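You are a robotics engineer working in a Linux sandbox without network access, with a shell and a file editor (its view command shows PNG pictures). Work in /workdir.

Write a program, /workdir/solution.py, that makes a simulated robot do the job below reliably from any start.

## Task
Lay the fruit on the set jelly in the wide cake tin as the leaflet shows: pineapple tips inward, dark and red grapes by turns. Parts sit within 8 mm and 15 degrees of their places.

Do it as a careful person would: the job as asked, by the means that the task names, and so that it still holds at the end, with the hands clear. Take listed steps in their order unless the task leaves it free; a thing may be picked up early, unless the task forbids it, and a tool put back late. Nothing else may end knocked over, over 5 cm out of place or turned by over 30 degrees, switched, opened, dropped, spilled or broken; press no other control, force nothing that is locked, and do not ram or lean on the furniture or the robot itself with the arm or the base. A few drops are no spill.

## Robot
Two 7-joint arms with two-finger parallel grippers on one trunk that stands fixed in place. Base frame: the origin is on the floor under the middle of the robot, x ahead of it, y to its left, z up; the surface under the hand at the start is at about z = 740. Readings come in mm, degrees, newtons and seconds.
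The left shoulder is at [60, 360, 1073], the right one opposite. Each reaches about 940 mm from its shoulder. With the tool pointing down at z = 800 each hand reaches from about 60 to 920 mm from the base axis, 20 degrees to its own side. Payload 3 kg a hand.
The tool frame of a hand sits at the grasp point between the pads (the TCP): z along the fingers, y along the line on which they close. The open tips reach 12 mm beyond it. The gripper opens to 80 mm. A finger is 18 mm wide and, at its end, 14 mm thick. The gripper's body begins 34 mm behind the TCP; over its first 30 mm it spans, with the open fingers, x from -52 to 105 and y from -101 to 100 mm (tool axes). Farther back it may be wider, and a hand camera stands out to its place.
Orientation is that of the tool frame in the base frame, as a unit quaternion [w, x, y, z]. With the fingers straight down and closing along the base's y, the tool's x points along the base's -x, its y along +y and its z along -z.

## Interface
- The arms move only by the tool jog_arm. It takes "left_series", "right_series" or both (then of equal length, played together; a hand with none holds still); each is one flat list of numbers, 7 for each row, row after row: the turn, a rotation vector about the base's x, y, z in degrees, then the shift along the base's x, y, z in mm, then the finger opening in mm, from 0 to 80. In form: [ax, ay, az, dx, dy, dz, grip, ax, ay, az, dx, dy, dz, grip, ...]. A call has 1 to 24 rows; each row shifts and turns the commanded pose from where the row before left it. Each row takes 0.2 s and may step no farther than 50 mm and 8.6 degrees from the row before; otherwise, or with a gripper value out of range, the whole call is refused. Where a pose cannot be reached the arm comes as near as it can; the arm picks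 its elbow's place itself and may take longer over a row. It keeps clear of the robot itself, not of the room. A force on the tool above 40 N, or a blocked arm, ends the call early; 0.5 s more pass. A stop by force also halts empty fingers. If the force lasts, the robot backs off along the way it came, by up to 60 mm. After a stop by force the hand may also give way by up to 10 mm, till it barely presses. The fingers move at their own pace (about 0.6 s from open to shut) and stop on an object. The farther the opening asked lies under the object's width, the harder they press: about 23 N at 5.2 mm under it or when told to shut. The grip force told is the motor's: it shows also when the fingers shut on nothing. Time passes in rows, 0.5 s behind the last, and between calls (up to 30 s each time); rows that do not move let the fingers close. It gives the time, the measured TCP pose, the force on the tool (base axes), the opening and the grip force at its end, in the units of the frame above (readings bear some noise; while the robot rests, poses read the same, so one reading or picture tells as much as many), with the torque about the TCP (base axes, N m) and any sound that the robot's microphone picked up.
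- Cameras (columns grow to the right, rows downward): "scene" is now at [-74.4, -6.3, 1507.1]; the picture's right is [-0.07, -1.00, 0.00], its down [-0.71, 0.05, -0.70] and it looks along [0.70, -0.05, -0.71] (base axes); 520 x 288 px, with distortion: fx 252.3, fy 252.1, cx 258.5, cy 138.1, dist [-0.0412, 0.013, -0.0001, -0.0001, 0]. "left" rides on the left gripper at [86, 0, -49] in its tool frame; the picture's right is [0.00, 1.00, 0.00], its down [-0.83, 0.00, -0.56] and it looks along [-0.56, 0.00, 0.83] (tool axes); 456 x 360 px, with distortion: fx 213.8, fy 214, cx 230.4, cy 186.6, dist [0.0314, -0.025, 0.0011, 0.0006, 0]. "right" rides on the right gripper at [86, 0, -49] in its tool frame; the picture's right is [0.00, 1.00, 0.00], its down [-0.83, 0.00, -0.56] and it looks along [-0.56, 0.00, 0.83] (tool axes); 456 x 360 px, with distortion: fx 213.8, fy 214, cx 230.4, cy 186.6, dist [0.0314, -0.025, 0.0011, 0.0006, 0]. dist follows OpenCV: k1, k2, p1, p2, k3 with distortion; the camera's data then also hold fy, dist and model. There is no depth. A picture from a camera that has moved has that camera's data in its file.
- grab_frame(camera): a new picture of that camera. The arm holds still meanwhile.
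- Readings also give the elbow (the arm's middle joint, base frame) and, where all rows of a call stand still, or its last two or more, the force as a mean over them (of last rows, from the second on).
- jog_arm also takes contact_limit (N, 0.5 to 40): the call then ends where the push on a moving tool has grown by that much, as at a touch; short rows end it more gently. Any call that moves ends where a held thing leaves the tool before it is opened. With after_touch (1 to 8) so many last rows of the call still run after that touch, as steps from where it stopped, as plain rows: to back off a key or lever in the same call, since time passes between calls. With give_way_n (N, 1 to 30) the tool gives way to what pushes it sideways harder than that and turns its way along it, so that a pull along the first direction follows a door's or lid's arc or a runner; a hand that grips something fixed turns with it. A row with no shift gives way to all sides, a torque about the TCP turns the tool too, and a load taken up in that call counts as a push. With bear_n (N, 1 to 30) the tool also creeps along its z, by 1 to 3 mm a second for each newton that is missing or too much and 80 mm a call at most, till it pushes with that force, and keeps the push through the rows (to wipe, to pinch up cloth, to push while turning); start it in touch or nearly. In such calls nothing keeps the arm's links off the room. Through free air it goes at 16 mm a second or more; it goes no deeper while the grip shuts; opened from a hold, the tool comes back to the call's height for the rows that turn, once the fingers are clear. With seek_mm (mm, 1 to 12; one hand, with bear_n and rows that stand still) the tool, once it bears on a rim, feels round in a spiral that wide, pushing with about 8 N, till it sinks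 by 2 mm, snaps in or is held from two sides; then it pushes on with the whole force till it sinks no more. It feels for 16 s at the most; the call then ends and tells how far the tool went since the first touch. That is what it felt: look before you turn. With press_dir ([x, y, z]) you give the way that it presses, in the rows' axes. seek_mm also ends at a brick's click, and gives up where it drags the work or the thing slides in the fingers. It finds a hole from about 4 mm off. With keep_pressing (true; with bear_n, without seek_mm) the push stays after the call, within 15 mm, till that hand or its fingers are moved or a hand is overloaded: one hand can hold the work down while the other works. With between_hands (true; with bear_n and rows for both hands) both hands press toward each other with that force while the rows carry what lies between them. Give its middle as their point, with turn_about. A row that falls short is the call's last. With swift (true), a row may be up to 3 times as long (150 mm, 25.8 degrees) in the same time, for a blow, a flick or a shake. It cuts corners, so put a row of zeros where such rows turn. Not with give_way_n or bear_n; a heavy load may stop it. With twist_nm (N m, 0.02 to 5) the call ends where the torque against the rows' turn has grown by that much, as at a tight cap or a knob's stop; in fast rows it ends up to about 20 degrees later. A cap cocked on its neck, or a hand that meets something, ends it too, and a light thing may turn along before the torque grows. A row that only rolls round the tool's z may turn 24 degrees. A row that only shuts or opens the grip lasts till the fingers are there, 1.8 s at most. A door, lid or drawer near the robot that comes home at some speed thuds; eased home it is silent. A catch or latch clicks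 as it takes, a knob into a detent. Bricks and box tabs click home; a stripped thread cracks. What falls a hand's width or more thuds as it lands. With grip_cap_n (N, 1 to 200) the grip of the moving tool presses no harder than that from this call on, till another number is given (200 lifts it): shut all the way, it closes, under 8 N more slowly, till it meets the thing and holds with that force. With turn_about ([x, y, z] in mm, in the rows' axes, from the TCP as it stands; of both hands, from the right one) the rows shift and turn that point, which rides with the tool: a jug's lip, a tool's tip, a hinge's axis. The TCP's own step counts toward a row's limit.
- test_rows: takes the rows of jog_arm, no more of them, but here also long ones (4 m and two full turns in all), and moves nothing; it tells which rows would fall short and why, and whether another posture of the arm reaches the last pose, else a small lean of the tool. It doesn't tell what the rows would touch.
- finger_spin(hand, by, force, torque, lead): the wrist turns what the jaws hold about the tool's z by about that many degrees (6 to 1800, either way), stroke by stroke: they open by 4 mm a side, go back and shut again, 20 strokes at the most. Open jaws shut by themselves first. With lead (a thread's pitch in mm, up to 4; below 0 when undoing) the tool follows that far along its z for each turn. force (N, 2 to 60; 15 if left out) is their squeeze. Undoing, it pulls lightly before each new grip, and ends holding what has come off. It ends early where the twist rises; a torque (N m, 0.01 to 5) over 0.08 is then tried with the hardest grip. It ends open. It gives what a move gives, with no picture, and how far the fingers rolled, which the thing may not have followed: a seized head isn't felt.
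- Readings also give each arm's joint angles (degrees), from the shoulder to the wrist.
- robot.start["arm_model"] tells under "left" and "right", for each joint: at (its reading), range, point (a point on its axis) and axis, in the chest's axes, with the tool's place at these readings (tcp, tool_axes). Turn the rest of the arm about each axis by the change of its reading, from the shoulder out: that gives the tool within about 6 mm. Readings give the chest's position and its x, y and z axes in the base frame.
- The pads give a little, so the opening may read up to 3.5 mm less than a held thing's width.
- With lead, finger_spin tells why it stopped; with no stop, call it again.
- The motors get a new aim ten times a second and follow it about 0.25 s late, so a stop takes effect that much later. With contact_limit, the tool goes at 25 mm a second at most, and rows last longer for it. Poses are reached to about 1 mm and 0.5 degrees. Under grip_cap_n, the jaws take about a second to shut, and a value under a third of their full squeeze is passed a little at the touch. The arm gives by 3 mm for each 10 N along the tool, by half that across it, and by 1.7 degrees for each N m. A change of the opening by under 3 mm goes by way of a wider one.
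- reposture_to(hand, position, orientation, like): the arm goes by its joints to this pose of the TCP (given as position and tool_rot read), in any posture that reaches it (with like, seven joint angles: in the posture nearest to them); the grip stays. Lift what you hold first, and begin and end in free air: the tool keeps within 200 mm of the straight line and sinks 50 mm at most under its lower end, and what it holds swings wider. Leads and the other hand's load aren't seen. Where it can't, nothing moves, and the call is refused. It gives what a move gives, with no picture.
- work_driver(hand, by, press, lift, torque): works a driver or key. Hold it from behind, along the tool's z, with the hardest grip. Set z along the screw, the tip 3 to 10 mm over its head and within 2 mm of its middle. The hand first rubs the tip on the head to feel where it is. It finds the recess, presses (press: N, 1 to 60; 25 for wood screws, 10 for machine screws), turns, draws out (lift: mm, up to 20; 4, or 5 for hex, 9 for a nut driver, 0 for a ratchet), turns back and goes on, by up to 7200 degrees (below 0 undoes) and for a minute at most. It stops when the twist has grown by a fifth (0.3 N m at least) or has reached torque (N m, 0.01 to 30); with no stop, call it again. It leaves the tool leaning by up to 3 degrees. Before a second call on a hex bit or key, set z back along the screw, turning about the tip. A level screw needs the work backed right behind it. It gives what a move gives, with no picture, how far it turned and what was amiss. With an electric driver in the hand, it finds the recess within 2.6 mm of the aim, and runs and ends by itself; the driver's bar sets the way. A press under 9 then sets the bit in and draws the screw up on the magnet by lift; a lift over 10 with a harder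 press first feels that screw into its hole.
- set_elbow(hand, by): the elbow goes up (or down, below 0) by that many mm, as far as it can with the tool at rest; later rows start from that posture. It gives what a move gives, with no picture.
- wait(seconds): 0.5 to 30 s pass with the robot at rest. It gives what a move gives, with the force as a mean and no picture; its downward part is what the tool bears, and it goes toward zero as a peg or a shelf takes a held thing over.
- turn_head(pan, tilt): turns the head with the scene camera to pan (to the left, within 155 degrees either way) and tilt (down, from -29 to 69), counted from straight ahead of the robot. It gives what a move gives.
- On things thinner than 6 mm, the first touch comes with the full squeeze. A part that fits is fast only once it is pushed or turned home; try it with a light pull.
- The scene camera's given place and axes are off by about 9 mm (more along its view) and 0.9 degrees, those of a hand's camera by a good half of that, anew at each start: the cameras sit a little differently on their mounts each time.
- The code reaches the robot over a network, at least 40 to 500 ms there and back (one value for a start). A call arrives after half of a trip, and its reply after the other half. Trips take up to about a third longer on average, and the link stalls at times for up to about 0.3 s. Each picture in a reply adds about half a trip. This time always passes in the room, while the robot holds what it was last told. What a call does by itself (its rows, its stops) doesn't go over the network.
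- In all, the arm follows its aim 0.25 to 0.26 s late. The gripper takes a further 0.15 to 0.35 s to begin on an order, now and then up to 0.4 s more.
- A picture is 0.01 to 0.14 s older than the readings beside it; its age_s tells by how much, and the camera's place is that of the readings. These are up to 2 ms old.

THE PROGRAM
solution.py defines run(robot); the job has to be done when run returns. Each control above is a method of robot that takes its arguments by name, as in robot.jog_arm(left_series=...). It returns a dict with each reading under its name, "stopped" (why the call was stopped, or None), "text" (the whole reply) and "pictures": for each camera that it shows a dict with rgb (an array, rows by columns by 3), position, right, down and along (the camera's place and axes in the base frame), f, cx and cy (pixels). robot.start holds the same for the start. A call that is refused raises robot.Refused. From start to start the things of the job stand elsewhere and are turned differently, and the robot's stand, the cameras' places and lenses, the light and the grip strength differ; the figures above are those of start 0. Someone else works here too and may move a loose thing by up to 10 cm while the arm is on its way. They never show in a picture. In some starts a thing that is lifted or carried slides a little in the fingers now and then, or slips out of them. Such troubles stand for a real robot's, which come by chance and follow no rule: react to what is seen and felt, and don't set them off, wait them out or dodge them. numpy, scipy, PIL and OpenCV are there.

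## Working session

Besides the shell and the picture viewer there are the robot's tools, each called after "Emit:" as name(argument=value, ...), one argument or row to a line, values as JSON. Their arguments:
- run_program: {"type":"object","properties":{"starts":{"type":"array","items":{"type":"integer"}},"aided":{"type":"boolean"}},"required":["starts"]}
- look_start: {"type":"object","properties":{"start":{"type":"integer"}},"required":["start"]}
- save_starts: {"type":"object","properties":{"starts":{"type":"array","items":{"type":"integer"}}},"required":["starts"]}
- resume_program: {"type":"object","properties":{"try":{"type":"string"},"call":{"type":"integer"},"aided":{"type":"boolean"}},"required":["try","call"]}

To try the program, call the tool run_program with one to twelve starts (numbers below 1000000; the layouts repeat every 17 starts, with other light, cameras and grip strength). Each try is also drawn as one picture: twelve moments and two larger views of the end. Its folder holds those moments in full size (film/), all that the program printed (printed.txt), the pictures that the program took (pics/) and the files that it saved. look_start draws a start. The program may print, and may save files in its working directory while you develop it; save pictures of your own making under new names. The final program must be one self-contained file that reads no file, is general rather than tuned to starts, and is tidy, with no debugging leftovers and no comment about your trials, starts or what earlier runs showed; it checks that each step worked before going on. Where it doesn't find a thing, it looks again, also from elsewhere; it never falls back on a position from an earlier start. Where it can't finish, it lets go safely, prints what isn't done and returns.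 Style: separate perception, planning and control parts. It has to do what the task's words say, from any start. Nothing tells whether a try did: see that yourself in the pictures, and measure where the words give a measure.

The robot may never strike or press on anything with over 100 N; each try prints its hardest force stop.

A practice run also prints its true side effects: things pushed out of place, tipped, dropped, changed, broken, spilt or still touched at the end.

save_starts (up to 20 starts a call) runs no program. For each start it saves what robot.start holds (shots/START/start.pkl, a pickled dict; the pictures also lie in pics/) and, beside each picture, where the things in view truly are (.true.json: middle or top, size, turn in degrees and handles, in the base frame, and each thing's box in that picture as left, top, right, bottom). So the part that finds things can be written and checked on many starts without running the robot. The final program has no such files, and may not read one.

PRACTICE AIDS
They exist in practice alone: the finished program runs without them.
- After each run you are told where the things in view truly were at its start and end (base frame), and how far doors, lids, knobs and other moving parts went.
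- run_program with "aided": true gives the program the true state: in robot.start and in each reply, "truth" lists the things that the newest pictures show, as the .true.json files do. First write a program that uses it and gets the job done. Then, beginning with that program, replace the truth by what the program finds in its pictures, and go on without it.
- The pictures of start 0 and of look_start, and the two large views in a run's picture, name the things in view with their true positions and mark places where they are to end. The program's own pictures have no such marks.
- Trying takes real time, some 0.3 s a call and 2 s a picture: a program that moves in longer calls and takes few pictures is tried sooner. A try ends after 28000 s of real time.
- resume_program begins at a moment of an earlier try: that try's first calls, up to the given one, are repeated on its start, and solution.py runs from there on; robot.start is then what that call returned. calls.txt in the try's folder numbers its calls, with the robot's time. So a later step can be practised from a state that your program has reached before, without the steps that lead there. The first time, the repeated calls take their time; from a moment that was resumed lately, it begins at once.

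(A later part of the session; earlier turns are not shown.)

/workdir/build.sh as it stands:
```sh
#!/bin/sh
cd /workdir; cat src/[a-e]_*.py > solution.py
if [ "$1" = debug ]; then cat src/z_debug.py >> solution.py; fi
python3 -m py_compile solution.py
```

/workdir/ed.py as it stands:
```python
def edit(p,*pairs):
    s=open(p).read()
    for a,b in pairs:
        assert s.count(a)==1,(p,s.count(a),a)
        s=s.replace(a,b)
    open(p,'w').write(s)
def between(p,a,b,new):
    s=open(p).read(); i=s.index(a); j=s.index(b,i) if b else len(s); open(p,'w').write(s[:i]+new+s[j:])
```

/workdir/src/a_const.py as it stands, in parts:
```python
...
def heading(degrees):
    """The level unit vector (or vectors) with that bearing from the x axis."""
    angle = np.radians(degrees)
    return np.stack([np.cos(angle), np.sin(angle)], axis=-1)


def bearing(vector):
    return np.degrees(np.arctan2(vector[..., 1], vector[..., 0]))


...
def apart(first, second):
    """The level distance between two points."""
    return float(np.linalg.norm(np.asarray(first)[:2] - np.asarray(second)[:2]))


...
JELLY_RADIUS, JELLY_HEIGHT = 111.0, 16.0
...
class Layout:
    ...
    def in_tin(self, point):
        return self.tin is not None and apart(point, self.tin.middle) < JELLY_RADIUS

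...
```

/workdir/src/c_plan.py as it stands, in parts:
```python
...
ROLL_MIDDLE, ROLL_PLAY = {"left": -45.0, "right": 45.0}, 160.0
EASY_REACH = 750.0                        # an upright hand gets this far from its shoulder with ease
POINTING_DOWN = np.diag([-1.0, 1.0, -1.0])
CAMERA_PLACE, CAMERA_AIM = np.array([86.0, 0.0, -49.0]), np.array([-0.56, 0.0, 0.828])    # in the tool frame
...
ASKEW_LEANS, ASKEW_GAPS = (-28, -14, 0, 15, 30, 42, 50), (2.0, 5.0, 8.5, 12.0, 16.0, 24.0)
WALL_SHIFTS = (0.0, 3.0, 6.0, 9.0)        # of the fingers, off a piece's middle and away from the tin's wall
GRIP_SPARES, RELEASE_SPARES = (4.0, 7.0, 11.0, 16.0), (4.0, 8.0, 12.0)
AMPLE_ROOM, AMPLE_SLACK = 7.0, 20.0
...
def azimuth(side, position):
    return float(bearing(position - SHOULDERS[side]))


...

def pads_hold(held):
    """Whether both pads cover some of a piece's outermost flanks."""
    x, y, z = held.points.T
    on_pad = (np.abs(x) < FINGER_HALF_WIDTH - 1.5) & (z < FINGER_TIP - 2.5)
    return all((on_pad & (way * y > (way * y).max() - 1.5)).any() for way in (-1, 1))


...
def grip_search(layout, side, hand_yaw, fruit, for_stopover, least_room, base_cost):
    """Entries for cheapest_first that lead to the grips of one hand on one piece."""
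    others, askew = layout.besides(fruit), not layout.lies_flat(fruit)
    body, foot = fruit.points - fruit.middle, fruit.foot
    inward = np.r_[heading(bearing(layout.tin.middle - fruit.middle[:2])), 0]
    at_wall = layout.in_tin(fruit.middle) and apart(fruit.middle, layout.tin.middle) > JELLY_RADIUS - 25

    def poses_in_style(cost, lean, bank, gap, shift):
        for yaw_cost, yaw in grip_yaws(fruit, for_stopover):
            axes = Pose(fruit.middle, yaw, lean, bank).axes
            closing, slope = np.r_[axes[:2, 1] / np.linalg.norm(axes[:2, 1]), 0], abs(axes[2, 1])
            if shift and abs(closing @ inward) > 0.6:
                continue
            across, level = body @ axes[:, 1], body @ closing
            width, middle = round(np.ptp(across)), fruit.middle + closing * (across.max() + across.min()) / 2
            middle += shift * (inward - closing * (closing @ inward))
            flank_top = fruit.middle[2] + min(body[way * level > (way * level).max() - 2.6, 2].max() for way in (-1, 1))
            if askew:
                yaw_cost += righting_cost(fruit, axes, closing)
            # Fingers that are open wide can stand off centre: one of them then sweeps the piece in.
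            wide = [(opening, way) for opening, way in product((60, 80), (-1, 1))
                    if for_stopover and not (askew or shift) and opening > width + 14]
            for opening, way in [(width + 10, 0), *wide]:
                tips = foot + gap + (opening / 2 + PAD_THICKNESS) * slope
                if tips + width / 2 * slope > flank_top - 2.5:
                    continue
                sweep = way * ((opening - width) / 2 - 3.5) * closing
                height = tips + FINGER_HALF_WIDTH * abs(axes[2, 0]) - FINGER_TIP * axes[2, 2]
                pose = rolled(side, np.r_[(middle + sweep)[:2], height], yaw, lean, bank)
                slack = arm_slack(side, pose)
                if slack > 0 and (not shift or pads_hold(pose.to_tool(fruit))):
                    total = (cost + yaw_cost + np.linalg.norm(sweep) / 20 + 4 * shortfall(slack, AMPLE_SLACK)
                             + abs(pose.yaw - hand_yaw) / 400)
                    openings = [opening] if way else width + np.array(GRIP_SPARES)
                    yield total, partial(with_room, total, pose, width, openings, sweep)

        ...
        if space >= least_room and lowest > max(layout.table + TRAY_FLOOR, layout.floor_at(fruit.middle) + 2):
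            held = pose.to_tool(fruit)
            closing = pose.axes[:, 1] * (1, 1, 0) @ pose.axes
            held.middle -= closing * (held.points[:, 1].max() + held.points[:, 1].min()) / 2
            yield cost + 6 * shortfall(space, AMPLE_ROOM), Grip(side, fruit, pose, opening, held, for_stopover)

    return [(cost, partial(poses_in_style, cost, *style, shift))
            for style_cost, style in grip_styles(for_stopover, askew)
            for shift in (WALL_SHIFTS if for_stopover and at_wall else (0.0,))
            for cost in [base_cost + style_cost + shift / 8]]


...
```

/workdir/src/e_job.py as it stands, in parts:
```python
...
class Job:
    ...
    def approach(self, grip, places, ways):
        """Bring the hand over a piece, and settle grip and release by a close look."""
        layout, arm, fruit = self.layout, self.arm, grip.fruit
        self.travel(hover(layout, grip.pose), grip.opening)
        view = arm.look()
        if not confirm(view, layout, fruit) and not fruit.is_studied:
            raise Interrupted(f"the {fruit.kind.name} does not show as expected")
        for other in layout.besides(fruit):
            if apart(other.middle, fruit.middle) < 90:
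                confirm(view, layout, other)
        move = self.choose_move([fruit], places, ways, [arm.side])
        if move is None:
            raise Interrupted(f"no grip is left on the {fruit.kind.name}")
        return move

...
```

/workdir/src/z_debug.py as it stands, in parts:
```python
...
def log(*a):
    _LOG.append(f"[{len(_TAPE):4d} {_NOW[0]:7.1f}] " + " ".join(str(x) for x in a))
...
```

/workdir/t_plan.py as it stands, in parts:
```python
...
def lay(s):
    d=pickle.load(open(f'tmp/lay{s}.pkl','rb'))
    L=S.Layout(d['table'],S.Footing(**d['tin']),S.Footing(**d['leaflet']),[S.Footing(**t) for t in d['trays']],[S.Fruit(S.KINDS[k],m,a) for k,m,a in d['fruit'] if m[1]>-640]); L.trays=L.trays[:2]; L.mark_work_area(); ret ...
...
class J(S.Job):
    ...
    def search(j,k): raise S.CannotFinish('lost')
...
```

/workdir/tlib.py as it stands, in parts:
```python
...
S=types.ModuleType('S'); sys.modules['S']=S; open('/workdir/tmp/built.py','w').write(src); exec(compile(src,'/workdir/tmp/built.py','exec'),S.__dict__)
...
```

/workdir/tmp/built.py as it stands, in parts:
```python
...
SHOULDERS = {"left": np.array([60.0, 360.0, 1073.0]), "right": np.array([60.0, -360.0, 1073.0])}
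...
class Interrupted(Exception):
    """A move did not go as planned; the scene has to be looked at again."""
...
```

```bash
cd /workdir; python3 finalerr.py 030; grep "> take\|! take\|! approach\|> approach\|FAULT\|TRUTH dark\|< choose_move\|test_rows\|slipped" runs/030_start314/log.txt | awk -F'[][]' '{n=$2+0} n>=430 && n<=900' | cut -c1-230 | head -90
```

```text
tin meas err n 6 [0.6 1.  1.2] 
pine meas err n 36 [0.8 1.3 1.6] | est misfit [1.4 2.8 3.6 3.7] | true [1.2 2.2 2.8 3. ]
kiwi meas err n 36 [0.6 1.2 1.6] | est misfit [1.2 2.6 3.1 3.2] | true [1.2 2.9 3.8 4.1]
dark meas err n 12 [0.5 0.9 0.9] | est misfit [0.6 1.9 2.7 2.9] | true [1.  1.2 1.4 1.4]
red meas err n 6 [0.6 1.  1. ] | est misfit [1.  2.  2.2 2.2] | true [0.9 1.8 2.  2. ]
stra est [1.2 1.8 2.2]
[ 430   702.9]    TRUTH dark grape half (726.0, 164.0, 767.0) 170.0 84
[ 447   724.1] < choose_move [Grip(left dark[726.4, 164.4, 767.1] yaw -32 tilt 80 s0.86 P[724.1, 162.4, 779.5] y-130 l-28 b0 open 25.0 stop True), Release(Place([659.1, 354.3, 743.3] 30 stopover) P[649.6, 345.8, 761.3] y-130 l52 b
[ 447   724.1] > approach Grip(left dark[726.4, 164.4, 767.1] yaw -32 tilt 80 s0.86 P[724.1, 162.4, 779.5] y-130 l-28 b0 open 25.0 stop True) [Place([721.5, 120.3, 767.3] 30)] [False, True]
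[ 452   740.5] < choose_move [Grip(left dark[726.4, 164.4, 767.1] yaw -32 tilt 80 s0.86 P[724.1, 162.4, 779.5] y-130 l-28 b0 open 25.0 stop True), Release(Place([659.1, 354.3, 743.3] 30 stopover) P[649.6, 345.8, 761.3] y-130 l52 b
[ 452   740.5] > take Grip(left dark[726.4, 164.4, 767.1] yaw -32 tilt 80 s0.86 P[724.1, 162.4, 779.5] y-130 l-28 b0 open 25.0 stop True)
[ 453   746.8] ! take the fingers met something on their way down
[ 474   771.8] < choose_move [Grip(left dark[726.5, 164.3, 767.3] yaw 33 tilt 76 s0.82 P[724.3, 162.3, 779.4] y50 l30 b0 open 25.0 stop True), Release(Place([658.8, 354.0, 743.3] 30 stopover) P[654.4, 343.0, 759.6] y70 l-28 b0 ope
[ 474   771.8] > approach Grip(left dark[726.5, 164.3, 767.3] yaw 33 tilt 76 s0.82 P[724.3, 162.3, 779.4] y50 l30 b0 open 25.0 stop True) [Place([721.2, 120.0, 767.3] 30)] [False, True]
[ 479   790.3] < choose_move [Grip(left dark[726.5, 164.3, 767.3] yaw 33 tilt 76 s0.82 P[724.3, 162.3, 779.4] y50 l30 b0 open 25.0 stop True), Release(Place([658.8, 354.0, 743.3] 30 stopover) P[654.4, 343.0, 759.6] y70 l-28 b0 ope
[ 479   790.3] > take Grip(left dark[726.5, 164.3, 767.3] yaw 33 tilt 76 s0.82 P[724.3, 162.3, 779.4] y50 l30 b0 open 25.0 stop True)
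[ 484   806.0] ! take the dark grape half has slipped out
[ 484   806.0] ! move_one the dark grape half has slipped out
[ 489   810.8]    TRUTH dark grape half (725.0, 164.0, 765.0) 90.0 100
[ 506   831.9] < choose_move [Grip(left pineapple[697.6, 150.9, 762.8] yaw 56 tilt 0 s0.66 P[695.6, 154.0, 779.4] y-139 l38 b-14 open 41.0 stop True), Release(Place([479.1, 144.0, 739.3] 30 stopover) P[475.1, 149.5, 763.4] y-135 l
[ 506   831.9] > approach Grip(left pineapple[697.6, 150.9, 762.8] yaw 56 tilt 0 s0.66 P[695.6, 154.0, 779.4] y-139 l38 b-14 open 41.0 stop True) [Place([721.5, 120.0, 767.3] 30)] [True]
[ 511   865.1] < choose_move [Grip(left pineapple[696.4, 149.7, 762.8] yaw 55 tilt 0 s0.71 P[694.5, 152.8, 779.4] y-140 l38 b-14 open 41.0 stop True), Release(Place([479.1, 144.0, 739.3] 30 stopover) P[475.1, 149.5, 763.4] y-135 l
[ 511   865.1] > take Grip(left pineapple[696.4, 149.7, 762.8] yaw 55 tilt 0 s0.71 P[694.5, 152.8, 779.4] y-140 l38 b-14 open 41.0 stop True)
[ 513   884.4] ! take the fingers did not get the pineapple wedge
[ 518   890.2]    TRUTH dark grape half (741.0, 147.0, 765.0) -85.0 100
[ 535   911.5] < choose_move [Grip(left dark[741.7, 147.1, 765.1] yaw -163 tilt 100 s0.78 P[740.3, 148.7, 782.6] y-140 l-28 b0 open 25.0 stop True), Release(Place([659.1, 354.0, 743.3] 30 stopover) P[644.6, 344.7, 759.9] y-140 l50
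[ 535   911.5] > approach Grip(left dark[741.7, 147.1, 765.1] yaw -163 tilt 100 s0.78 P[740.3, 148.7, 782.6] y-140 l-28 b0 open 25.0 stop True) [Place([721.5, 120.0, 767.3] 30)] [True]
[ 539   925.6] < choose_move [Grip(left dark[741.7, 147.1, 765.1] yaw -163 tilt 100 s0.78 P[740.3, 148.7, 782.6] y-140 l-28 b0 open 25.0 stop True), Release(Place([659.1, 354.0, 743.3] 30 stopover) P[644.6, 344.7, 759.9] y-140 l50
[ 539   925.6] > take Grip(left dark[741.7, 147.1, 765.1] yaw -163 tilt 100 s0.78 P[740.3, 148.7, 782.6] y-140 l-28 b0 open 25.0 stop True)
[ 541   935.1] ! take the fingers met something on their way down
[ 562   960.6] < choose_move [Grip(left dark[741.8, 147.4, 765.2] yaw -146 tilt 98 s0.76 P[740.4, 149.1, 782.7] y40 l30 b0 open 26.0 stop True), Release(Place([659.1, 354.3, 743.3] 30 stopover) P[646.4, 346.4, 765.4] y40 l-28 b0 o
[ 562   960.6] > approach Grip(left dark[741.8, 147.4, 765.2] yaw -146 tilt 98 s0.76 P[740.4, 149.1, 782.7] y40 l30 b0 open 26.0 stop True) [Place([721.5, 120.3, 767.3] 30)] [True]
[ 565   979.6] ! approach no grip is left on the dark grape half
[ 585  1009.2] < choose_move [Grip(left dark[742.1, 147.3, 765.3] yaw 127 tilt 96 s0.79 P[740.7, 148.9, 782.7] y40 l30 b0 open 25.0 stop True), Release(Place([659.1, 354.3, 743.3] 30 stopover) P[646.4, 346.5, 765.3] y40 l-28 b0 op
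[ 585  1009.2] > approach Grip(left dark[742.1, 147.3, 765.3] yaw 127 tilt 96 s0.79 P[740.7, 148.9, 782.7] y40 l30 b0 open 25.0 stop True) [Place([721.5, 120.3, 767.3] 30)] [True]
[ 587  1026.2] ! approach no grip is left on the dark grape half
[ 607  1056.2] < choose_move [Grip(left dark[741.8, 147.2, 765.2] yaw 88 tilt 99 s0.75 P[740.5, 148.8, 782.7] y40 l30 b0 open 25.0 stop True), Release(Place([659.1, 354.0, 743.3] 30 stopover) P[646.4, 346.1, 765.4] y40 l-28 b0 ope
[ 607  1056.2] > approach Grip(left dark[741.8, 147.2, 765.2] yaw 88 tilt 99 s0.75 P[740.5, 148.8, 782.7] y40 l30 b0 open 25.0 stop True) [Place([721.5, 120.0, 767.3] 30)] [True]
[ 609  1073.1] ! approach no grip is left on the dark grape half
[ 629  1103.5] < choose_move [Grip(left dark[742.1, 147.1, 765.3] yaw 87 tilt 97 s0.78 P[740.7, 148.8, 782.7] y40 l30 b0 open 25.0 stop True), Release(Place([659.1, 354.3, 743.3] 30 stopover) P[646.4, 346.5, 765.4] y40 l-28 b0 ope
[ 629  1103.5] > approach Grip(left dark[742.1, 147.1, 765.3] yaw 87 tilt 97 s0.78 P[740.7, 148.8, 782.7] y40 l30 b0 open 25.0 stop True) [Place([721.5, 120.3, 767.3] 30)] [True]
[ 633  1124.2] < choose_move [Grip(left dark[742.1, 147.1, 765.3] yaw 87 tilt 97 s0.78 P[740.7, 148.8, 782.7] y40 l30 b0 open 25.0 stop True), Release(Place([659.1, 354.3, 743.3] 30 stopover) P[646.4, 346.5, 765.4] y40 l-28 b0 ope
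[ 633  1124.2] > take Grip(left dark[742.1, 147.1, 765.3] yaw 87 tilt 97 s0.78 P[740.7, 148.8, 782.7] y40 l30 b0 open 25.0 stop True)
[ 635  1135.2] ! take the fingers met something on their way down
[ 656  1160.5] < choose_move [Grip(left kiwi[721.9, 120.4, 761.3] yaw -0 tilt 0 s0.82 P[721.9, 120.4, 769.8] y75 l0 b0 open 48.0 stop True), Release(Place([659.1, 354.0, 743.3] 30 stopover) P[659.1, 354.0, 757.8] y80 l0 b-0 open 5
[ 656  1160.5] > approach Grip(left kiwi[721.9, 120.4, 761.3] yaw -0 tilt 0 s0.82 P[721.9, 120.4, 769.8] y75 l0 b0 open 48.0 stop True) [Place([721.5, 120.0, 767.3] 30)] [True]
[ 660  1183.4] < choose_move [Grip(left kiwi[721.4, 120.4, 761.3] yaw -0 tilt 0 s0.87 P[721.4, 120.4, 769.8] y75 l0 b0 open 48.0 stop True), Release(Place([659.1, 354.0, 743.3] 30 stopover) P[659.1, 354.0, 757.8] y80 l0 b-0 open 5
[ 660  1183.4] > take Grip(left kiwi[721.4, 120.4, 761.3] yaw -0 tilt 0 s0.87 P[721.4, 120.4, 769.8] y75 l0 b0 open 48.0 stop True)
[ 680  1217.0] < choose_move [Grip(left dark[741.8, 147.2, 765.2] yaw -100 tilt 99 s0.87 P[740.4, 148.8, 782.6] y-140 l-28 b0 open 26.0 stop True), Release(Place([479.1, 144.3, 739.3] 30 stopover) P[464.7, 135.0, 755.9] y-140 l50 
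[ 680  1217.0] > approach Grip(left dark[741.8, 147.2, 765.2] yaw -100 tilt 99 s0.87 P[740.4, 148.8, 782.6] y-140 l-28 b0 open 26.0 stop True) [Place([721.5, 120.3, 767.3] 30)] [True]
[ 684  1234.0] < choose_move [Grip(left dark[741.8, 147.2, 765.2] yaw -100 tilt 99 s0.87 P[740.4, 148.8, 782.6] y-140 l-28 b0 open 26.0 stop True), Release(Place([479.1, 144.3, 739.3] 30 stopover) P[464.7, 135.0, 755.9] y-140 l50 
[ 684  1234.0] > take Grip(left dark[741.8, 147.2, 765.2] yaw -100 tilt 99 s0.87 P[740.4, 148.8, 782.6] y-140 l-28 b0 open 26.0 stop True)
[ 686  1244.8] ! take the fingers met something on their way down
[ 707  1270.4] < choose_move [Grip(left dark[741.8, 147.2, 765.3] yaw -162 tilt 98 s0.85 P[740.4, 148.8, 782.7] y40 l30 b0 open 25.0 stop True), Release(Place([479.1, 144.0, 739.3] 30 stopover) P[466.4, 136.2, 761.4] y40 l-28 b0 o
[ 707  1270.4] > approach Grip(left dark[741.8, 147.2, 765.3] yaw -162 tilt 98 s0.85 P[740.4, 148.8, 782.7] y40 l30 b0 open 25.0 stop True) [Place([721.5, 120.0, 767.3] 30)] [True]
[ 710  1294.2] ! approach no grip is left on the dark grape half
[ 730  1324.3] < choose_move [Grip(left dark[742.0, 147.2, 765.3] yaw 167 tilt 97 s0.89 P[740.6, 148.9, 782.7] y40 l30 b0 open 25.0 stop True), Release(Place([479.1, 144.3, 739.3] 30 stopover) P[466.4, 136.5, 761.4] y40 l-28 b0 op
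[ 730  1324.3] > approach Grip(left dark[742.0, 147.2, 765.3] yaw 167 tilt 97 s0.89 P[740.6, 148.9, 782.7] y40 l30 b0 open 25.0 stop True) [Place([721.5, 120.3, 767.3] 30)] [True]
[ 732  1339.6] ! approach no grip is left on the dark grape half
[ 752  1369.1] < choose_move [Grip(left dark[742.0, 147.2, 765.2] yaw 166 tilt 98 s0.89 P[740.6, 148.8, 782.7] y40 l30 b0 open 25.0 stop True), Release(Place([479.1, 144.3, 739.3] 30 stopover) P[466.4, 136.5, 761.4] y40 l-28 b0 op
[ 752  1369.1] > approach Grip(left dark[742.0, 147.2, 765.2] yaw 166 tilt 98 s0.89 P[740.6, 148.8, 782.7] y40 l30 b0 open 25.0 stop True) [Place([721.5, 120.3, 767.3] 30)] [True]
[ 754  1386.7] ! approach no grip is left on the dark grape half
[ 774  1415.6] < choose_move [Grip(left pineapple[712.2, 159.8, 762.8] yaw 25 tilt 0 s0.76 P[712.9, 158.7, 779.2] y30 l30 b0 open 33.0 stop True), Release(Place([479.1, 174.3, 739.3] 30 stopover) P[479.9, 173.2, 763.2] y35 l30 b-0
[ 774  1415.6] > approach Grip(left pineapple[712.2, 159.8, 762.8] yaw 25 tilt 0 s0.76 P[712.9, 158.7, 779.2] y30 l30 b0 open 33.0 stop True) [Place([721.5, 120.3, 767.3] 30)] [True]
[ 778  1447.8] < choose_move [Grip(left pineapple[711.9, 159.4, 762.8] yaw 26 tilt 0 s0.86 P[712.6, 158.3, 779.2] y31 l30 b0 open 33.0 stop True), Release(Place([479.1, 174.3, 739.3] 30 stopover) P[479.9, 173.2, 763.2] y35 l30 b-0
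[ 778  1447.8] > take Grip(left pineapple[711.9, 159.4, 762.8] yaw 26 tilt 0 s0.86 P[712.6, 158.3, 779.2] y31 l30 b0 open 33.0 stop True)
[ 787  1482.9]    TRUTH dark grape half (742.0, 146.0, 765.0) -87.0 100
[ 789  1482.9] < choose_move [Grip(left dark[741.9, 147.1, 765.2] yaw 89 tilt 99 s0.86 P[735.9, 144.9, 771.6] y-140 l-14 b0 open 25.0 stop True), Release(Place([479.1, 24.3, 739.3] 30 stopover) P[471.3, 20.5, 755.3] y-140 l50 b0 o
[ 789  1482.9] > approach Grip(left dark[741.9, 147.1, 765.2] yaw 89 tilt 99 s0.86 P[735.9, 144.9, 771.6] y-140 l-14 b0 open 25.0 stop True) [Place([721.5, 120.3, 767.3] 30)] [True]
[ 794  1493.7] < choose_move [Grip(left dark[741.9, 147.1, 765.2] yaw 89 tilt 99 s0.86 P[735.9, 144.9, 771.6] y-140 l-14 b0 open 25.0 stop True), Release(Place([479.1, 24.3, 739.3] 30 stopover) P[471.3, 20.5, 755.3] y-140 l50 b0 o
[ 794  1493.7] > take Grip(left dark[741.9, 147.1, 765.2] yaw 89 tilt 99 s0.86 P[735.9, 144.9, 771.6] y-140 l-14 b0 open 25.0 stop True)
[ 803  1516.2]    TRUTH dark grape half (489.0, 25.0, 749.0) -121.0 100
[ 814  1527.9] < choose_move [Grip(left dark[489.2, 24.7, 749.1] yaw 97 tilt 100 s0.96 P[489.1, 24.5, 755.6] y-215 l-14 b0 open 37.0 stop True), Release(Place([479.1, 24.3, 739.3] 30 stopover) P[473.4, 23.1, 755.3] y-170 l50 b0 op
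[ 814  1527.9] > approach Grip(left dark[489.2, 24.7, 749.1] yaw 97 tilt 100 s0.96 P[489.1, 24.5, 755.6] y-215 l-14 b0 open 37.0 stop True) [Place([721.5, 120.3, 767.3] 30)] [True]
[ 819  1538.6] < choose_move [Grip(left dark[489.2, 24.7, 749.1] yaw 97 tilt 100 s0.96 P[489.1, 24.5, 755.6] y-215 l-14 b0 open 37.0 stop True), Release(Place([479.1, 24.3, 739.3] 30 stopover) P[473.4, 23.1, 755.3] y-170 l50 b0 op
[ 819  1538.6] > take Grip(left dark[489.2, 24.7, 749.1] yaw 97 tilt 100 s0.96 P[489.1, 24.5, 755.6] y-215 l-14 b0 open 37.0 stop True)
[ 827  1559.7]    TRUTH dark grape half (474.0, 23.0, 748.0) -83.0 0
[ 838  1571.0] < choose_move [Grip(left pineapple[478.8, 174.0, 746.8] yaw 30 tilt 0 s0.82 P[478.8, 174.0, 755.2] y-60 l10 b0 open 54.0 stop False), Release(Place([696.6, 149.3, 755.3] 60) P[696.6, 149.3, 771.2] y-30 l10 b-0 open 
[ 838  1571.0] > approach Grip(left pineapple[478.8, 174.0, 746.8] yaw 30 tilt 0 s0.82 P[478.8, 174.0, 755.2] y-60 l10 b0 open 54.0 stop False) [Place([696.6, 149.3, 755.3] 60)] [False, True]
[ 842  1576.2] < choose_move [Grip(left pineapple[478.8, 174.1, 746.8] yaw 30 tilt 0 s0.84 P[478.8, 174.1, 755.2] y-60 l10 b0 open 54.0 stop False), Release(Place([696.6, 149.3, 755.3] 60) P[696.6, 149.3, 771.2] y-30 l10 b-0 open 
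[ 842  1576.2] > take Grip(left pineapple[478.8, 174.1, 746.8] yaw 30 tilt 0 s0.84 P[478.8, 174.1, 755.2] y-60 l10 b0 open 54.0 stop False)
[ 871  1617.1] < choose_move [Grip(left kiwi[658.6, 352.7, 749.3] yaw 5 tilt 0 s0.88 P[658.6, 352.7, 757.8] y20 l0 b0 open 57.0 stop False), Release(Place([721.5, 120.3, 755.3] 30) P[721.5, 120.3, 769.8] y-30 l0 b-0 open 45.0)]
[ 871  1617.1] > approach Grip(left kiwi[658.6, 352.7, 749.3] yaw 5 tilt 0 s0.88 P[658.6, 352.7, 757.8] y20 l0 b0 open 57.0 stop False) [Place([721.5, 120.3, 755.3] 30)] [False, True]
[ 875  1625.7] < choose_move [Grip(left kiwi[658.6, 352.7, 749.3] yaw 5 tilt 0 s0.88 P[658.6, 352.7, 757.8] y20 l0 b0 open 57.0 stop False), Release(Place([721.5, 120.3, 755.3] 30) P[721.5, 120.3, 769.8] y-30 l0 b-0 open 45.0)]
[ 875  1625.7] > take Grip(left kiwi[658.6, 352.7, 749.3] yaw 5 tilt 0 s0.88 P[658.6, 352.7, 757.8] y20 l0 b0 open 57.0 stop False)
[ 895  1656.9] < choose_move [Grip(left dark[474.3, 23.5, 747.3] yaw 24 tilt 0 s0.93 P[474.3, 23.5, 753.8] y-220 l0 b0 open 37.0 stop False), Release(Place([721.5, 120.0, 767.3] 30) P[721.5, 120.0, 781.8] y-80 l0 b-0 open 33.0)]
[ 895  1656.9] > approach Grip(left dark[474.3, 23.5, 747.3] yaw 24 tilt 0 s0.93 P[474.3, 23.5, 753.8] y-220 l0 b0 open 37.0 stop False) [Place([721.5, 120.0, 767.3] 30)] [False, True]
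[ 899  1665.0] < choose_move [Grip(left dark[473.7, 23.9, 747.3] yaw 24 tilt 0 s0.98 P[473.7, 23.9, 753.8] y-220 l0 b0 open 37.0 stop False), Release(Place([721.5, 120.0, 767.3] 30) P[721.5, 120.0, 781.8] y-80 l0 b-0 open 33.0)]
[ 899  1665.0] > take Grip(left dark[473.7, 23.9, 747.3] yaw 24 tilt 0 s0.98 P[473.7, 23.9, 753.8] y-220 l0 b0 open 37.0 stop False)
```

```bash
cd /workdir; cat > /tmp/e.py <<'EOF'
from ed import edit
edit("src/e_job.py", ('''        if move is None:
            raise Interrupted(f"no grip is left''', '''        if move is None:
            self.failed_grips.append(grip)
            raise Interrupted(f"no grip is left'''))
EOF
PYTHONPATH=. python3 /tmp/e.py; ./build.sh; export OMP_NUM_THREADS=1; (python3 t_plan.py 0 1 2 3 4 5 6 7 8 > /tmp/p2.txt 2>&1 &) ; python3 t_plan.py 9 10 11 12 13 14 15 16; sleep 25; cat /tmp/p2.txt; cat t_moved.py
```

```text
9 20 sL/-12 pL pL pL pL pL pL/30 kL kL kL kR kR^21 kR*/45 kR dL dL dL rL rR rR t11
10 21 sL[2.1,96] pL pL pL pL/10 pL*o60 pL pL*/45o60 pL kL kL kL kL kL kR/-12 dL dL/30 dL/30[51.2,4] rL rR rL/-12 t21
11 20 sL pL pL pL pL/10 pL/20 pL^21 kL kL kL kR kR kR*b7^19 kL dL dL dL rL rR rR t9
12 21 sL pL pL pL pL/10 pL* pL pL*/-12b-7o60 pL kL kL kR kR kR/30 kL^21 dL dL dL/30 rL rL rR t12
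13 19 sL/30 pL pL pL pL/-12 pL/10 pL/10 kL kL kL kL kR/10 kL/30 dL dL dL rL rR/30 rL^21 t10
14 20 sL*/38o60 sL pL pL pL pL pL/-12 pL/30 kL kL kL kL kR kR/30 dL dL dL/-12 rR rR rR^21 t12
15 21 sL pL pL pL pL pL^21 pL*/45o60 pL kL kL kL kR kL/-12 kR* kL dL dL dL rL rR/-12 rR/30 t14
16 20 sL pL pL pL pL pL/10 pL/-12 kL kL kL kL kL/-12 kR* kL dL dL dL rL rR rR/-12 t9
0 19 sL/30[14.5,2] pL pL pL pL pL pL/-12 kL kR kR kR kR kR/30 dL dL^21 dL/20 rL rR rR/-12 t12
1 20 sL/20 pL pL pL pL pL pL/10[2.7,43] kL kL kL kR kR kR^21 dL dL dL*/45 dL rL rL rR/10 t11
2 20 sL pL pL pL pL pL pL kL kL kL kR kR kR/30 dR dR dL*/45 dL rL rR rR t10
3 19 sL pL pL pL pL pL pL kL kL kL kL kL kL/-12 dL dL dL/30[8.8,0] rL rL rR/30 t10
4 19 sL pL pL pL/10 pL/10 pL/10 pL^21 kL kL kL kR kR/10 kR/-12 dL dL dL/-12 rL rR/20 rR/10 t7
5 20 sL/-12 pL pL pL pL pL/10 pL*/45 pL kL kL kL kR kR/20 kL^21 dL dL dL rL rL/-12 rR/20 t13
6 20 sL pL pL pL/10 pL/10 pL^21 pL*/51[0.9,10] pL kL kL kR kR kR^21 kR^21 dR dL dL rL rL rR t19
7 19 sL/-12 pL pL pL pL pL/10 pL^21 kL kR kR kR kR^21 kR^21 dL dL/-12 dL/-12 rL rL rR t10
8 20 sL/20 pL pL pL pL pL/-12 pL^21 kL kL kR kR kR kR*/51b-7o80 kR dL dL dL rL rL rR t13
"""displace one piece by 50..100 mm to a free spot; can the planner lay it?"""
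from t_plan import *
rng=np.random.default_rng(int(sys.argv[1])); T=float(sys.argv[2]); t0=time.time(); n=bad=0; far=0
while time.time()-t0<T:
    s=int(rng.integers(17)); L=lay(s); f=L.fruit[rng.integers(len(L.fruit))]
    p=f.middle[:2]+rng.uniform(50,100)*S.heading(rng.uniform(0,360))
    g=S.laid_flat(L,S.replace(f,middle=np.r_[p,0])); 
    if L.in_tin(p) or L.distance(g.points,L.besides(f)).min()<4: continue
    n+=1
    reach=min(S.apart(p,S.SHOULDERS[h]) for h in S.SIDES)
    if reach<760 and rng.random()>0.15: continue
    L.fruit=[o for o in L.besides(f) if S.KINDS.index(o.kind)>=S.KINDS.index(f.kind)]+[g]
    j=J(L); places=S.leaflet_places(L,f.kind)[:1]
    m=j.choose_move([g],places,[False,True])
    if m is None:
        bad+=1; print(s,f.kind.name,np.round(f.middle[:2]),'->',np.round(p),'reach %.0f'%reach,'leaf',np.round(L.leaflet.local(p)),'tray' if g.foot>L.table+2 else '',flush=True)
print('n',n,'bad',bad)
```

```bash
cd /workdir; export OMP_NUM_THREADS=1; (python3 t_moved.py 5 400 > /tmp/m1.txt 2>&1 &); cat > moved_stats.py <<'EOF'
import glob,re,numpy as np
from t_plan import lay,S
for d in sorted(glob.glob('runs/0[23]*_start*')):
    try: txt=open(d+'/log.txt').read().splitlines()
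    except OSError: continue
    s=int(d.split('start')[1])%17; L=lay(s)
    orig=[(f.kind.name.split()[0],f.middle) for f in L.fruit]
    touched=[]; out=[]
    for line in txt:
        m=re.search(r'jog \w+ \d+ \[([\d.-]+), ([\d.-]+), ([\d.-]+)\] w ([\d.]+)',line)
        if m and float(m[3])<800 : touched.append(np.array([float(m[1]),float(m[2])]))
        if 'FAULT' in line or 'slipped' in line: break
        m=re.search(r'TRUTH (.*) \(([\d.-]+), ([\d.-]+), ([\d.-]+)\) ([\d.-]+) (\d+)',line)
        if m and float(m[4])<758 and not any(w in m[1] for w in ('tray','leaflet','tin')):
            p=np.array([float(m[2]),float(m[3])]); name=m[1].replace('hulled ','').split()[0]
            dd=[np.linalg.norm(p-o[:2]) for n,o in orig if n==name]
            if dd and min(dd)>15 and not any(np.linalg.norm(p-t)<12 for t in touched):
                o=[o for n,o in orig if n==name][int(np.argmin(dd))]
                out.append(f"{name} ->{p} nearest orig {np.round(o[:2])} d {min(dd):.0f} reach {min(S.apart(p,S.SHOULDERS[h]) for h in S.SIDES):.0f} z{m[4]}")
    if out: print(d[5:],s,' | '.join(out[:4]))
EOF
python3 moved_stats.py | cut -c1-330
```

```text
020_start13 13 dark ->[551. 122.] nearest orig [514. 360.] d 241 reach 546 z749.0 | dark ->[464. 134.] nearest orig [514. 360.] d 232 reach 463 z749.0 | dark ->[541. 110.] nearest orig [514. 360.] d 252 reach 542 z749.0
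021_start21 4 pineapple ->[480. 449.] nearest orig [445. 486.] d 51 reach 429 z747.0
021_start23 6 pineapple ->[615. 490.] nearest orig [669. 470.] d 58 reach 570 z747.0
021_start26 9 pineapple ->[575. 328.] nearest orig [614. 368.] d 56 reach 516 z751.0 | pineapple ->[577. 321.] nearest orig [614. 368.] d 60 reach 518 z751.0
022_start39 5 pineapple ->[646. 451.] nearest orig [655. 500.] d 50 reach 593 z751.0
022_start44 10 pineapple ->[714. 501.] nearest orig [655. 482.] d 62 reach 669 z751.0
022_start47 13 pineapple ->[742. 467.] nearest orig [745. 528.] d 61 reach 690 z751.0
022_start48 14 pineapple ->[831. 397.] nearest orig [848. 443.] d 49 reach 772 z747.0
023_start44 10 dark ->[810. 650.] nearest orig [882. 637.] d 73 reach 804 z748.0
025_start53 2 dark ->[374. 184.] nearest orig [462. 160.] d 91 reach 360 z748.0
025_start55 4 pineapple ->[617. 365.] nearest orig [595. 353.] d 25 reach 557 z751.0
025_start58 7 pineapple ->[723. 474.] nearest orig [670. 478.] d 53 reach 673 z747.0
025_start60 9 kiwi ->[ 489. -137.] nearest orig [ 458. -187.] d 59 reach 483 z746.0
025_start67 16 kiwi ->[627. -39.] nearest orig [678. -60.] d 55 reach 652 z750.0
026_start108 6 pineapple ->[879. 470.] nearest orig [799. 444.] d 84 reach 826 z747.0
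026_start110 8 pineapple ->[910. 515.] nearest orig [856. 505.] d 55 reach 864 z747.0
029_start310 4 pineapple ->[608. 381.] nearest orig [595. 353.] d 31 reach 548 z751.0
030_start314 8 pineapple ->[462. 532.] nearest orig [447. 438.] d 95 reach 437 z747.0
```

```bash
sleep 380; cat /tmp/m1.txt
```

```text
14 strawberry [921. 427.] -> [981. 473.] reach 928 leaf [ 69. 358.] 
3 red grape half [844.  -3.] -> [909.  13.] reach 917 leaf [ -19. -287.] 
15 pineapple wedge [913. 528.] -> [963. 537.] reach 920 leaf [ 22. 368.] 
3 red grape half [844.  -3.] -> [928. -35.] reach 927 leaf [  -1. -335.] 
14 strawberry [921. 427.] -> [996. 393.] reach 936 leaf [ 81. 277.] 
15 pineapple wedge [913. 528.] -> [986. 472.] reach 933 leaf [ 48. 304.] 
0 strawberry [929. 388.] -> [986. 437.] reach 929 leaf [-47. 375.] 
14 strawberry [921. 427.] -> [995. 484.] reach 943 leaf [ 83. 368.] 
2 dark grape half [910. 379.] -> [998. 408.] reach 939 leaf [ 65. 301.] 
3 dark grape half [867. 583.] -> [918. 531.] reach 875 leaf [ -3. 231.] 
14 kiwi round [ 869. -176.] -> [ 924. -146.] reach 890 leaf [  -2. -260.] 
9 strawberry [861. 382.] -> [937. 355.] reach 877 leaf [ 26. 255.] 
12 pineapple wedge [868. 536.] -> [960. 547.] reach 919 leaf [ 43. 330.] 
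12 pineapple wedge [868. 536.] -> [963. 556.] reach 925 leaf [ 47. 339.] 
8 kiwi round [ 918. -172.] -> [1010. -160.] reach 970 leaf [  84. -274.] 
0 strawberry [929. 388.] -> [1014.  361.] reach 954 leaf [-18. 299.] 
9 pineapple wedge [862. 538.] -> [957. 541.] reach 915 leaf [ 48. 441.] 
3 red grape half [844.  -3.] -> [926.  -5.] reach 936 leaf [  -3. -304.] 
2 dark grape half [910. 379.] -> [989. 367.] reach 929 leaf [ 58. 261.] 
15 pineapple wedge [913. 528.] -> [962. 469.] reach 908 leaf [ 24. 300.] 
14 kiwi round [ 869. -176.] -> [ 949. -224.] reach 899 leaf [  20. -338.] 
13 strawberry [887. 604.] -> [958. 537.] reach 915 leaf [-20. 344.] 
10 dark grape half [882. 637.] -> [935. 712.] reach 943 leaf [ 23. 512.] 
3 dark grape half [867. 583.] -> [929. 545.] reach 888 leaf [  8. 245.] 
14 kiwi round [ 869. -176.] -> [ 947. -200.] reach 901 leaf [  19. -314.] 
10 dark grape half [882. 637.] -> [938. 639.] reach 921 leaf [ 26. 439.] 
9 kiwi round [ 888. -174.] -> [ 948. -183.] reach 905 leaf [  33. -284.] 
13 strawberry [887. 604.] -> [956. 593.] reach 926 leaf [-21. 401.] 
12 pineapple wedge [868. 536.] -> [943. 567.] reach 907 leaf [ 26. 350.] 
13 strawberry [887. 604.] -> [967. 663.] reach 956 leaf [-10. 470.] 
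```

```bash
cd /workdir; tail -1 /tmp/m1.txt; cat > /tmp/e.py <<'EOF'
from ed import edit
edit("src/c_plan.py",
("WALL_SHIFTS = (0.0, 3.0, 6.0, 9.0)        # of the fingers, off a piece's middle and away from the tin's wall\n",
 "GRIP_SHIFTS = (0.0, 3.0, 6.0, 9.0, 12.0)  # of the pads, off a piece's middle\n"),
("EASY_REACH = 750.0                        # an upright hand gets this far from its shoulder with ease\n",
 "EASY_REACH, FULL_REACH = 750.0, 885.0     # from the shoulder: of an upright hand, and of a leaning one\n"),
('''def pads_hold(held):''', '''def shift_direction(layout, side, point):
    """The level direction in which a hand has to keep off a point, because of the tin's wall
    or the length of the arm; None if it need not."""
    if layout.in_tin(point) and apart(point, layout.tin.middle) > JELLY_RADIUS - 25:
        return np.r_[heading(bearing(layout.tin.middle - point[:2])), 0]
    if apart(point, SHOULDERS[side]) > FULL_REACH:
        return np.r_[-heading(azimuth(side, point)), 0]
    return None


def pads_hold(held):'''),
('''    inward = np.r_[heading(bearing(layout.tin.middle - fruit.middle[:2])), 0]
    at_wall = layout.in_tin(fruit.middle) and apart(fruit.middle, layout.tin.middle) > JELLY_RADIUS - 25
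''', '''    inward = shift_direction(layout, side, fruit.middle) if for_stopover else None
'''),
('''            middle += shift * (inward - closing * (closing @ inward))
''', '''            if shift:
                middle += shift * (inward - closing * (closing @ inward))
'''),
("for shift in (WALL_SHIFTS if for_stopover and at_wall else (0.0,))", "for shift in ((0.0,) if inward is None else GRIP_SHIFTS)"))
EOF
PYTHONPATH=. python3 /tmp/e.py; ./build.sh; export OMP_NUM_THREADS=1; (python3 t_plan.py 0 1 2 3 4 5 6 7 8 > /tmp/p3.txt 2>&1 &) ; python3 t_plan.py 9 10 11 12 13 14 15 16; sleep 25; cat /tmp/p3.txt
```

```text
n 1175 bad 31
9 20 sL/-12 pL pL pL pL pL pL/30 kL kL kL kR kR^21 kR*/45 kR dL dL dL rL rR rR t8
10 21 sL[2.1,96] pL pL pL pL/10 pL*o60 pL pL*/45o60 pL kL kL kL kL kL kR/-12 dL dL/30 dL/30[51.2,4] rL rR rL/-12 t15
11 20 sL pL pL pL pL/10 pL/20 pL^21 kL kL kL kR kR kR*b7^19 kL dL dL dL rL rR rR t7
12 21 sL pL pL pL pL/10 pL* pL pL*/-12b-7o60 pL kL kL kR kR kR/30 kL^21 dL dL dL/30 rL rL rR t9
13 19 sL/30 pL pL pL pL/-12 pL/10 pL/10 kL kL kL kL kR/10 kL/30 dL dL dL rL rR/30 rL^21 t7
14 20 sL*/38o60 sL pL pL pL pL pL/-12 pL/30 kL kL kL kL kR kR/30 dL dL dL/-12 rR rR rR^21 t10
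15 21 sL pL pL pL pL pL^21 pL*/45o60 pL kL kL kL kR kL/-12 kR* kL dL dL dL rL rR/-12 rR/30 t9
16 20 sL pL pL pL pL pL/10 pL/-12 kL kL kL kL kL/-12 kR* kL dL dL dL rL rR rR/-12 t6
0 19 sL/30[14.5,2] pL pL pL pL pL pL/-12 kL kR kR kR kR kR/30 dL dL^21 dL/20 rL rR rR/-12 t8
1 20 sL/20 pL pL pL pL pL pL/10[2.7,43] kL kL kL kR kR kR^21 dL dL dL*/45 dL rL rL rR/10 t8
2 20 sL pL pL pL pL pL pL kL kL kL kR kR kR/30 dR dR dL*/45 dL rL rR rR t8
3 19 sL pL pL pL pL pL pL kL kL kL kL kL kL/-12 dL dL dL/30[8.8,0] rL rL rR/30 t8
4 19 sL pL pL pL/10 pL/10 pL/10 pL^21 kL kL kL kR kR/10 kR/-12 dL dL dL/-12 rL rR/20 rR/10 t5
5 20 sL/-12 pL pL pL pL pL/10 pL*/45 pL kL kL kL kR kR/20 kL^21 dL dL dL rL rL/-12 rR/20 t11
6 20 sL pL pL pL/10 pL/10 pL^21 pL*/51[0.9,10] pL kL kL kR kR kR^21 kR^21 dR dL dL rL rL rR t14
7 19 sL/-12 pL pL pL pL pL/10 pL^21 kL kR kR kR kR^21 kR^21 dL dL/-12 dL/-12 rL rL rR t6
8 20 sL/20 pL pL pL pL pL/-12 pL^21 kL kL kR kR kR kR*/51b-7o80 kR dL dL dL rL rL rR t8
```

```bash
cd /workdir; export OMP_NUM_THREADS=1; (python3 t_moved.py 5 330 > /tmp/m2.txt 2>&1 &); timeout 360 python3 t_wall.py 100 112 other; timeout 200 python3 t_wall.py 2 8; sleep 150; cat /tmp/m2.txt
```

```text
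100 pine tilt 0 r 92 pL* gap 2 off 4.0 hold False t1
101 kiwi tilt 0 r 90 kL/30[0.8,168] gap 8 off 0.0 hold False t23
102 stra tilt 0 r 95 sL/10[2.3,35] gap 2 off 0.0 hold True t1
103 pine tilt 90 r 101 pL*/-14(t90>82@50) gap 2 off 9.0 hold True t4
104 kiwi tilt 90 r 91 kL*/-14(t90>80@50) gap 16 off 0.0 hold False t5
105 stra tilt 107 r 90 sL*(t107>57@50) gap 2 off 3.0 hold True t4
106 pine tilt 0 r 92 pL/-12 gap 2 off 0.0 hold False t0
107 kiwi tilt 90 r 92 kL*/-14(t90>81@50) gap 16 off 0.0 hold False t6
108 stra tilt 0 r 95 sL/-12[2.4,62] gap 2 off 0.0 hold True t1
109 pine tilt 0 r 92 pL* gap 2 off 4.0 hold False t1
110 kiwi tilt 90 r 91 kL*/15(t90>82@50) gap 16 off 0.0 hold False t5
111 stra tilt 107 r 95 sR*/-28(t107>40@50) gap 2 off 9.5 hold True t5
2 red  tilt 100 r 103 rR*/50(t100>42@-28) gap 12 off 2.0 hold False t7
3 red  tilt 175 r 102 rL*/-14(t175>111@50) gap 12 off 3.0 hold True t7
4 red  tilt 100 r 101 rL*/15[2.0,52](t100>71@50) gap 12 off 2.0 hold False t7
5 red  tilt 100 r 99 rL*/30(t100>89@50) gap 12 off 2.0 hold False t8
6 red  tilt 100 r 101 rR*/42(t100>92@50) gap 12 off 1.2 hold False t9
7 red  tilt 100 r 104 rL*/-28(t100>22@50) gap 12 off 6.0 hold True t6
14 strawberry [921. 427.] -> [981. 473.] reach 928 leaf [ 69. 358.] 
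3 red grape half [844.  -3.] -> [909.  13.] reach 917 leaf [ -19. -287.] 
15 pineapple wedge [913. 528.] -> [963. 537.] reach 920 leaf [ 22. 368.] 
3 red grape half [844.  -3.] -> [928. -35.] reach 927 leaf [  -1. -335.] 
14 strawberry [921. 427.] -> [996. 393.] reach 936 leaf [ 81. 277.] 
15 pineapple wedge [913. 528.] -> [986. 472.] reach 933 leaf [ 48. 304.] 
0 strawberry [929. 388.] -> [986. 437.] reach 929 leaf [-47. 375.] 
14 strawberry [921. 427.] -> [995. 484.] reach 943 leaf [ 83. 368.] 
2 dark grape half [910. 379.] -> [998. 408.] reach 939 leaf [ 65. 301.] 
3 dark grape half [867. 583.] -> [918. 531.] reach 875 leaf [ -3. 231.] 
14 kiwi round [ 869. -176.] -> [ 924. -146.] reach 890 leaf [  -2. -260.] 
9 strawberry [861. 382.] -> [937. 355.] reach 877 leaf [ 26. 255.] 
12 pineapple wedge [868. 536.] -> [960. 547.] reach 919 leaf [ 43. 330.] 
12 pineapple wedge [868. 536.] -> [963. 556.] reach 925 leaf [ 47. 339.] 
8 kiwi round [ 918. -172.] -> [1010. -160.] reach 970 leaf [  84. -274.] 
0 strawberry [929. 388.] -> [1014.  361.] reach 954 leaf [-18. 299.] 
9 pineapple wedge [862. 538.] -> [957. 541.] reach 915 leaf [ 48. 441.] 
3 red grape half [844.  -3.] -> [926.  -5.] reach 936 leaf [  -3. -304.] 
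2 dark grape half [910. 379.] -> [989. 367.] reach 929 leaf [ 58. 261.] 
```

```bash
cd /workdir; ./build.sh; wc -l solution.py; awk 'length>120' solution.py | wc -l; grep -n -i "debug\|truth\|open(\|pickle\|trial\|start [0-9]\|run [0-9]\|TODO\|FAULT\b" solution.py; grep -n "print(" solution.py; python3 - <<'EOF'
import ast,re
s=open('/workdir/solution.py').read(); t=ast.parse(s)
names=set()
for n in ast.walk(t):
    if isinstance(n,(ast.FunctionDef,ast.ClassDef)): names.add(n.name)
    if isinstance(n,ast.Name) and isinstance(n.ctx,ast.Store): names.add(n.id)
    if isinstance(n,ast.alias): names.add((n.asname or n.name).split('.')[0])
print([n for n in names if len(re.findall(r'\b'+re.escape(n)+r'\b',s))<2 and not n.startswith('__')])
EOF
sed -n '/^def shift_direction/,/^def release_pose/p' solution.py
```

```text
1951 solution.py
0
525:    if max((view.shows(wire.placed(footing, table)) for view in views), default=0.0) < 0.3:
778:               key=lambda fit: fit.support, default=lying)
1014:        best = min(spare, key=place.misfit, default=None)
1925:                print(f"Looking again: {reason}.")
1945:        print("The fruit lies in the tin as the leaflet shows.")
1949:        print(f"Not finished: {reason}. Still to lay: {listed or 'nothing'}.")
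[]
def shift_direction(layout, side, point):
    """The level direction in which a hand has to keep off a point, because of the tin's wall
    or the length of the arm; None if it need not."""
    if layout.in_tin(point) and apart(point, layout.tin.middle) > JELLY_RADIUS - 25:
        return np.r_[heading(bearing(layout.tin.middle - point[:2])), 0]
    if apart(point, SHOULDERS[side]) > FULL_REACH:
        return np.r_[-heading(azimuth(side, point)), 0]
    return None


def pads_hold(held):
    """Whether both pads cover some of a piece's outermost flanks."""
    x, y, z = held.points.T
    on_pad = (np.abs(x) < FINGER_HALF_WIDTH - 1.5) & (z < FINGER_TIP - 2.5)
    return all((on_pad & (way * y > (way * y).max() - 1.5)).any() for way in (-1, 1))


def best_opening(layout, pose, width, openings, others):
    """Of openings in rising order, the one with the most room on both sides of the fingers; also that room."""
    best = (-np.inf, None)
    for opening in openings:
        outside, inside = room(layout, [pose], hand_points(width, opening), others), (opening - width) / 2
        best = max(best, (min(outside, inside), opening), key=lambda pair: pair[0])
        if outside <= inside:
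            break
    return best


def grip_search(layout, side, hand_yaw, fruit, for_stopover, least_room, base_cost):
    """Entries for cheapest_first that lead to the grips of one hand on one piece."""
    others, askew = layout.besides(fruit), not layout.lies_flat(fruit)
    body, foot = fruit.points - fruit.middle, fruit.foot
    inward = shift_direction(layout, side, fruit.middle) if for_stopover else None

    def poses_in_style(cost, lean, bank, gap, shift):
        for yaw_cost, yaw in grip_yaws(fruit, for_stopover):
            axes = Pose(fruit.middle, yaw, lean, bank).axes
            closing, slope = np.r_[axes[:2, 1] / np.linalg.norm(axes[:2, 1]), 0], abs(axes[2, 1])
            if shift and abs(closing @ inward) > 0.6:
                continue
            across, level = body @ axes[:, 1], body @ closing
            width, middle = round(np.ptp(across)), fruit.middle + closing * (across.max() + across.min()) / 2
            if shift:
                middle += shift * (inward - closing * (closing @ inward))
            flank_top = fruit.middle[2] + min(body[way * level > (way * level).max() - 2.6, 2].max() for way in (-1, 1))
            if askew:
                yaw_cost += righting_cost(fruit, axes, closing)
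            # Fingers that are open wide can stand off centre: one of them then sweeps the piece in.
            wide = [(opening, way) for opening, way in product((60, 80), (-1, 1))
                    if for_stopover and not (askew or shift) and opening > width + 14]
            for opening, way in [(width + 10, 0), *wide]:
                tips = foot + gap + (opening / 2 + PAD_THICKNESS) * slope
                if tips + width / 2 * slope > flank_top - 2.5:
                    continue
                sweep = way * ((opening - width) / 2 - 3.5) * closing
                height = tips + FINGER_HALF_WIDTH * abs(axes[2, 0]) - FINGER_TIP * axes[2, 2]
                pose = rolled(side, np.r_[(middle + sweep)[:2], height], yaw, lean, bank)
                slack = arm_slack(side, pose)
                if slack > 0 and (not shift or pads_hold(pose.to_tool(fruit))):
                    total = (cost + yaw_cost + np.linalg.norm(sweep) / 20 + 4 * shortfall(slack, AMPLE_SLACK)
                             + abs(pose.yaw - hand_yaw) / 400)
                    openings = [opening] if way else width + np.array(GRIP_SPARES)
                    yield total, partial(with_room, total, pose, width, openings, sweep)

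    def with_room(cost, pose, width, openings, sweep):
        if sweep.any() and min(layout.distance(fruit.points + share * sweep, others).min() for share in (0.5, 1)) < 2:
            return
        space, opening = best_opening(layout, pose, width, openings, others)
        lowest = (HAND_BODY @ pose.axes[2]).min() + pose.position[2]
        if space >= least_room and lowest > max(layout.table + TRAY_FLOOR, layout.floor_at(fruit.middle) + 2):
            held = pose.to_tool(fruit)
            closing = pose.axes[:, 1] * (1, 1, 0) @ pose.axes
            held.middle -= closing * (held.points[:, 1].max() + held.points[:, 1].min()) / 2
            yield cost + 6 * shortfall(space, AMPLE_ROOM), Grip(side, fruit, pose, opening, held, for_stopover)

    return [(cost, partial(poses_in_style, cost, *style, shift))
            for style_cost, style in grip_styles(for_stopover, askew)
            for shift in ((0.0,) if inward is None else GRIP_SHIFTS)
            for cost in [base_cost + style_cost + shift / 8]]


def release_pose(side, held, place, yaw, lean, bank):
```

```bash
cd /workdir; cp solution.py keep/solution_final_2200.py; md5sum solution.py; ls runs/030_start310 | head
```

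```text
99fb50f6d27697be468d566a5e518a35  solution.py
calls.txt
film
film.png
log.txt
pics
printed.txt
solution.py
tape.pkl
```

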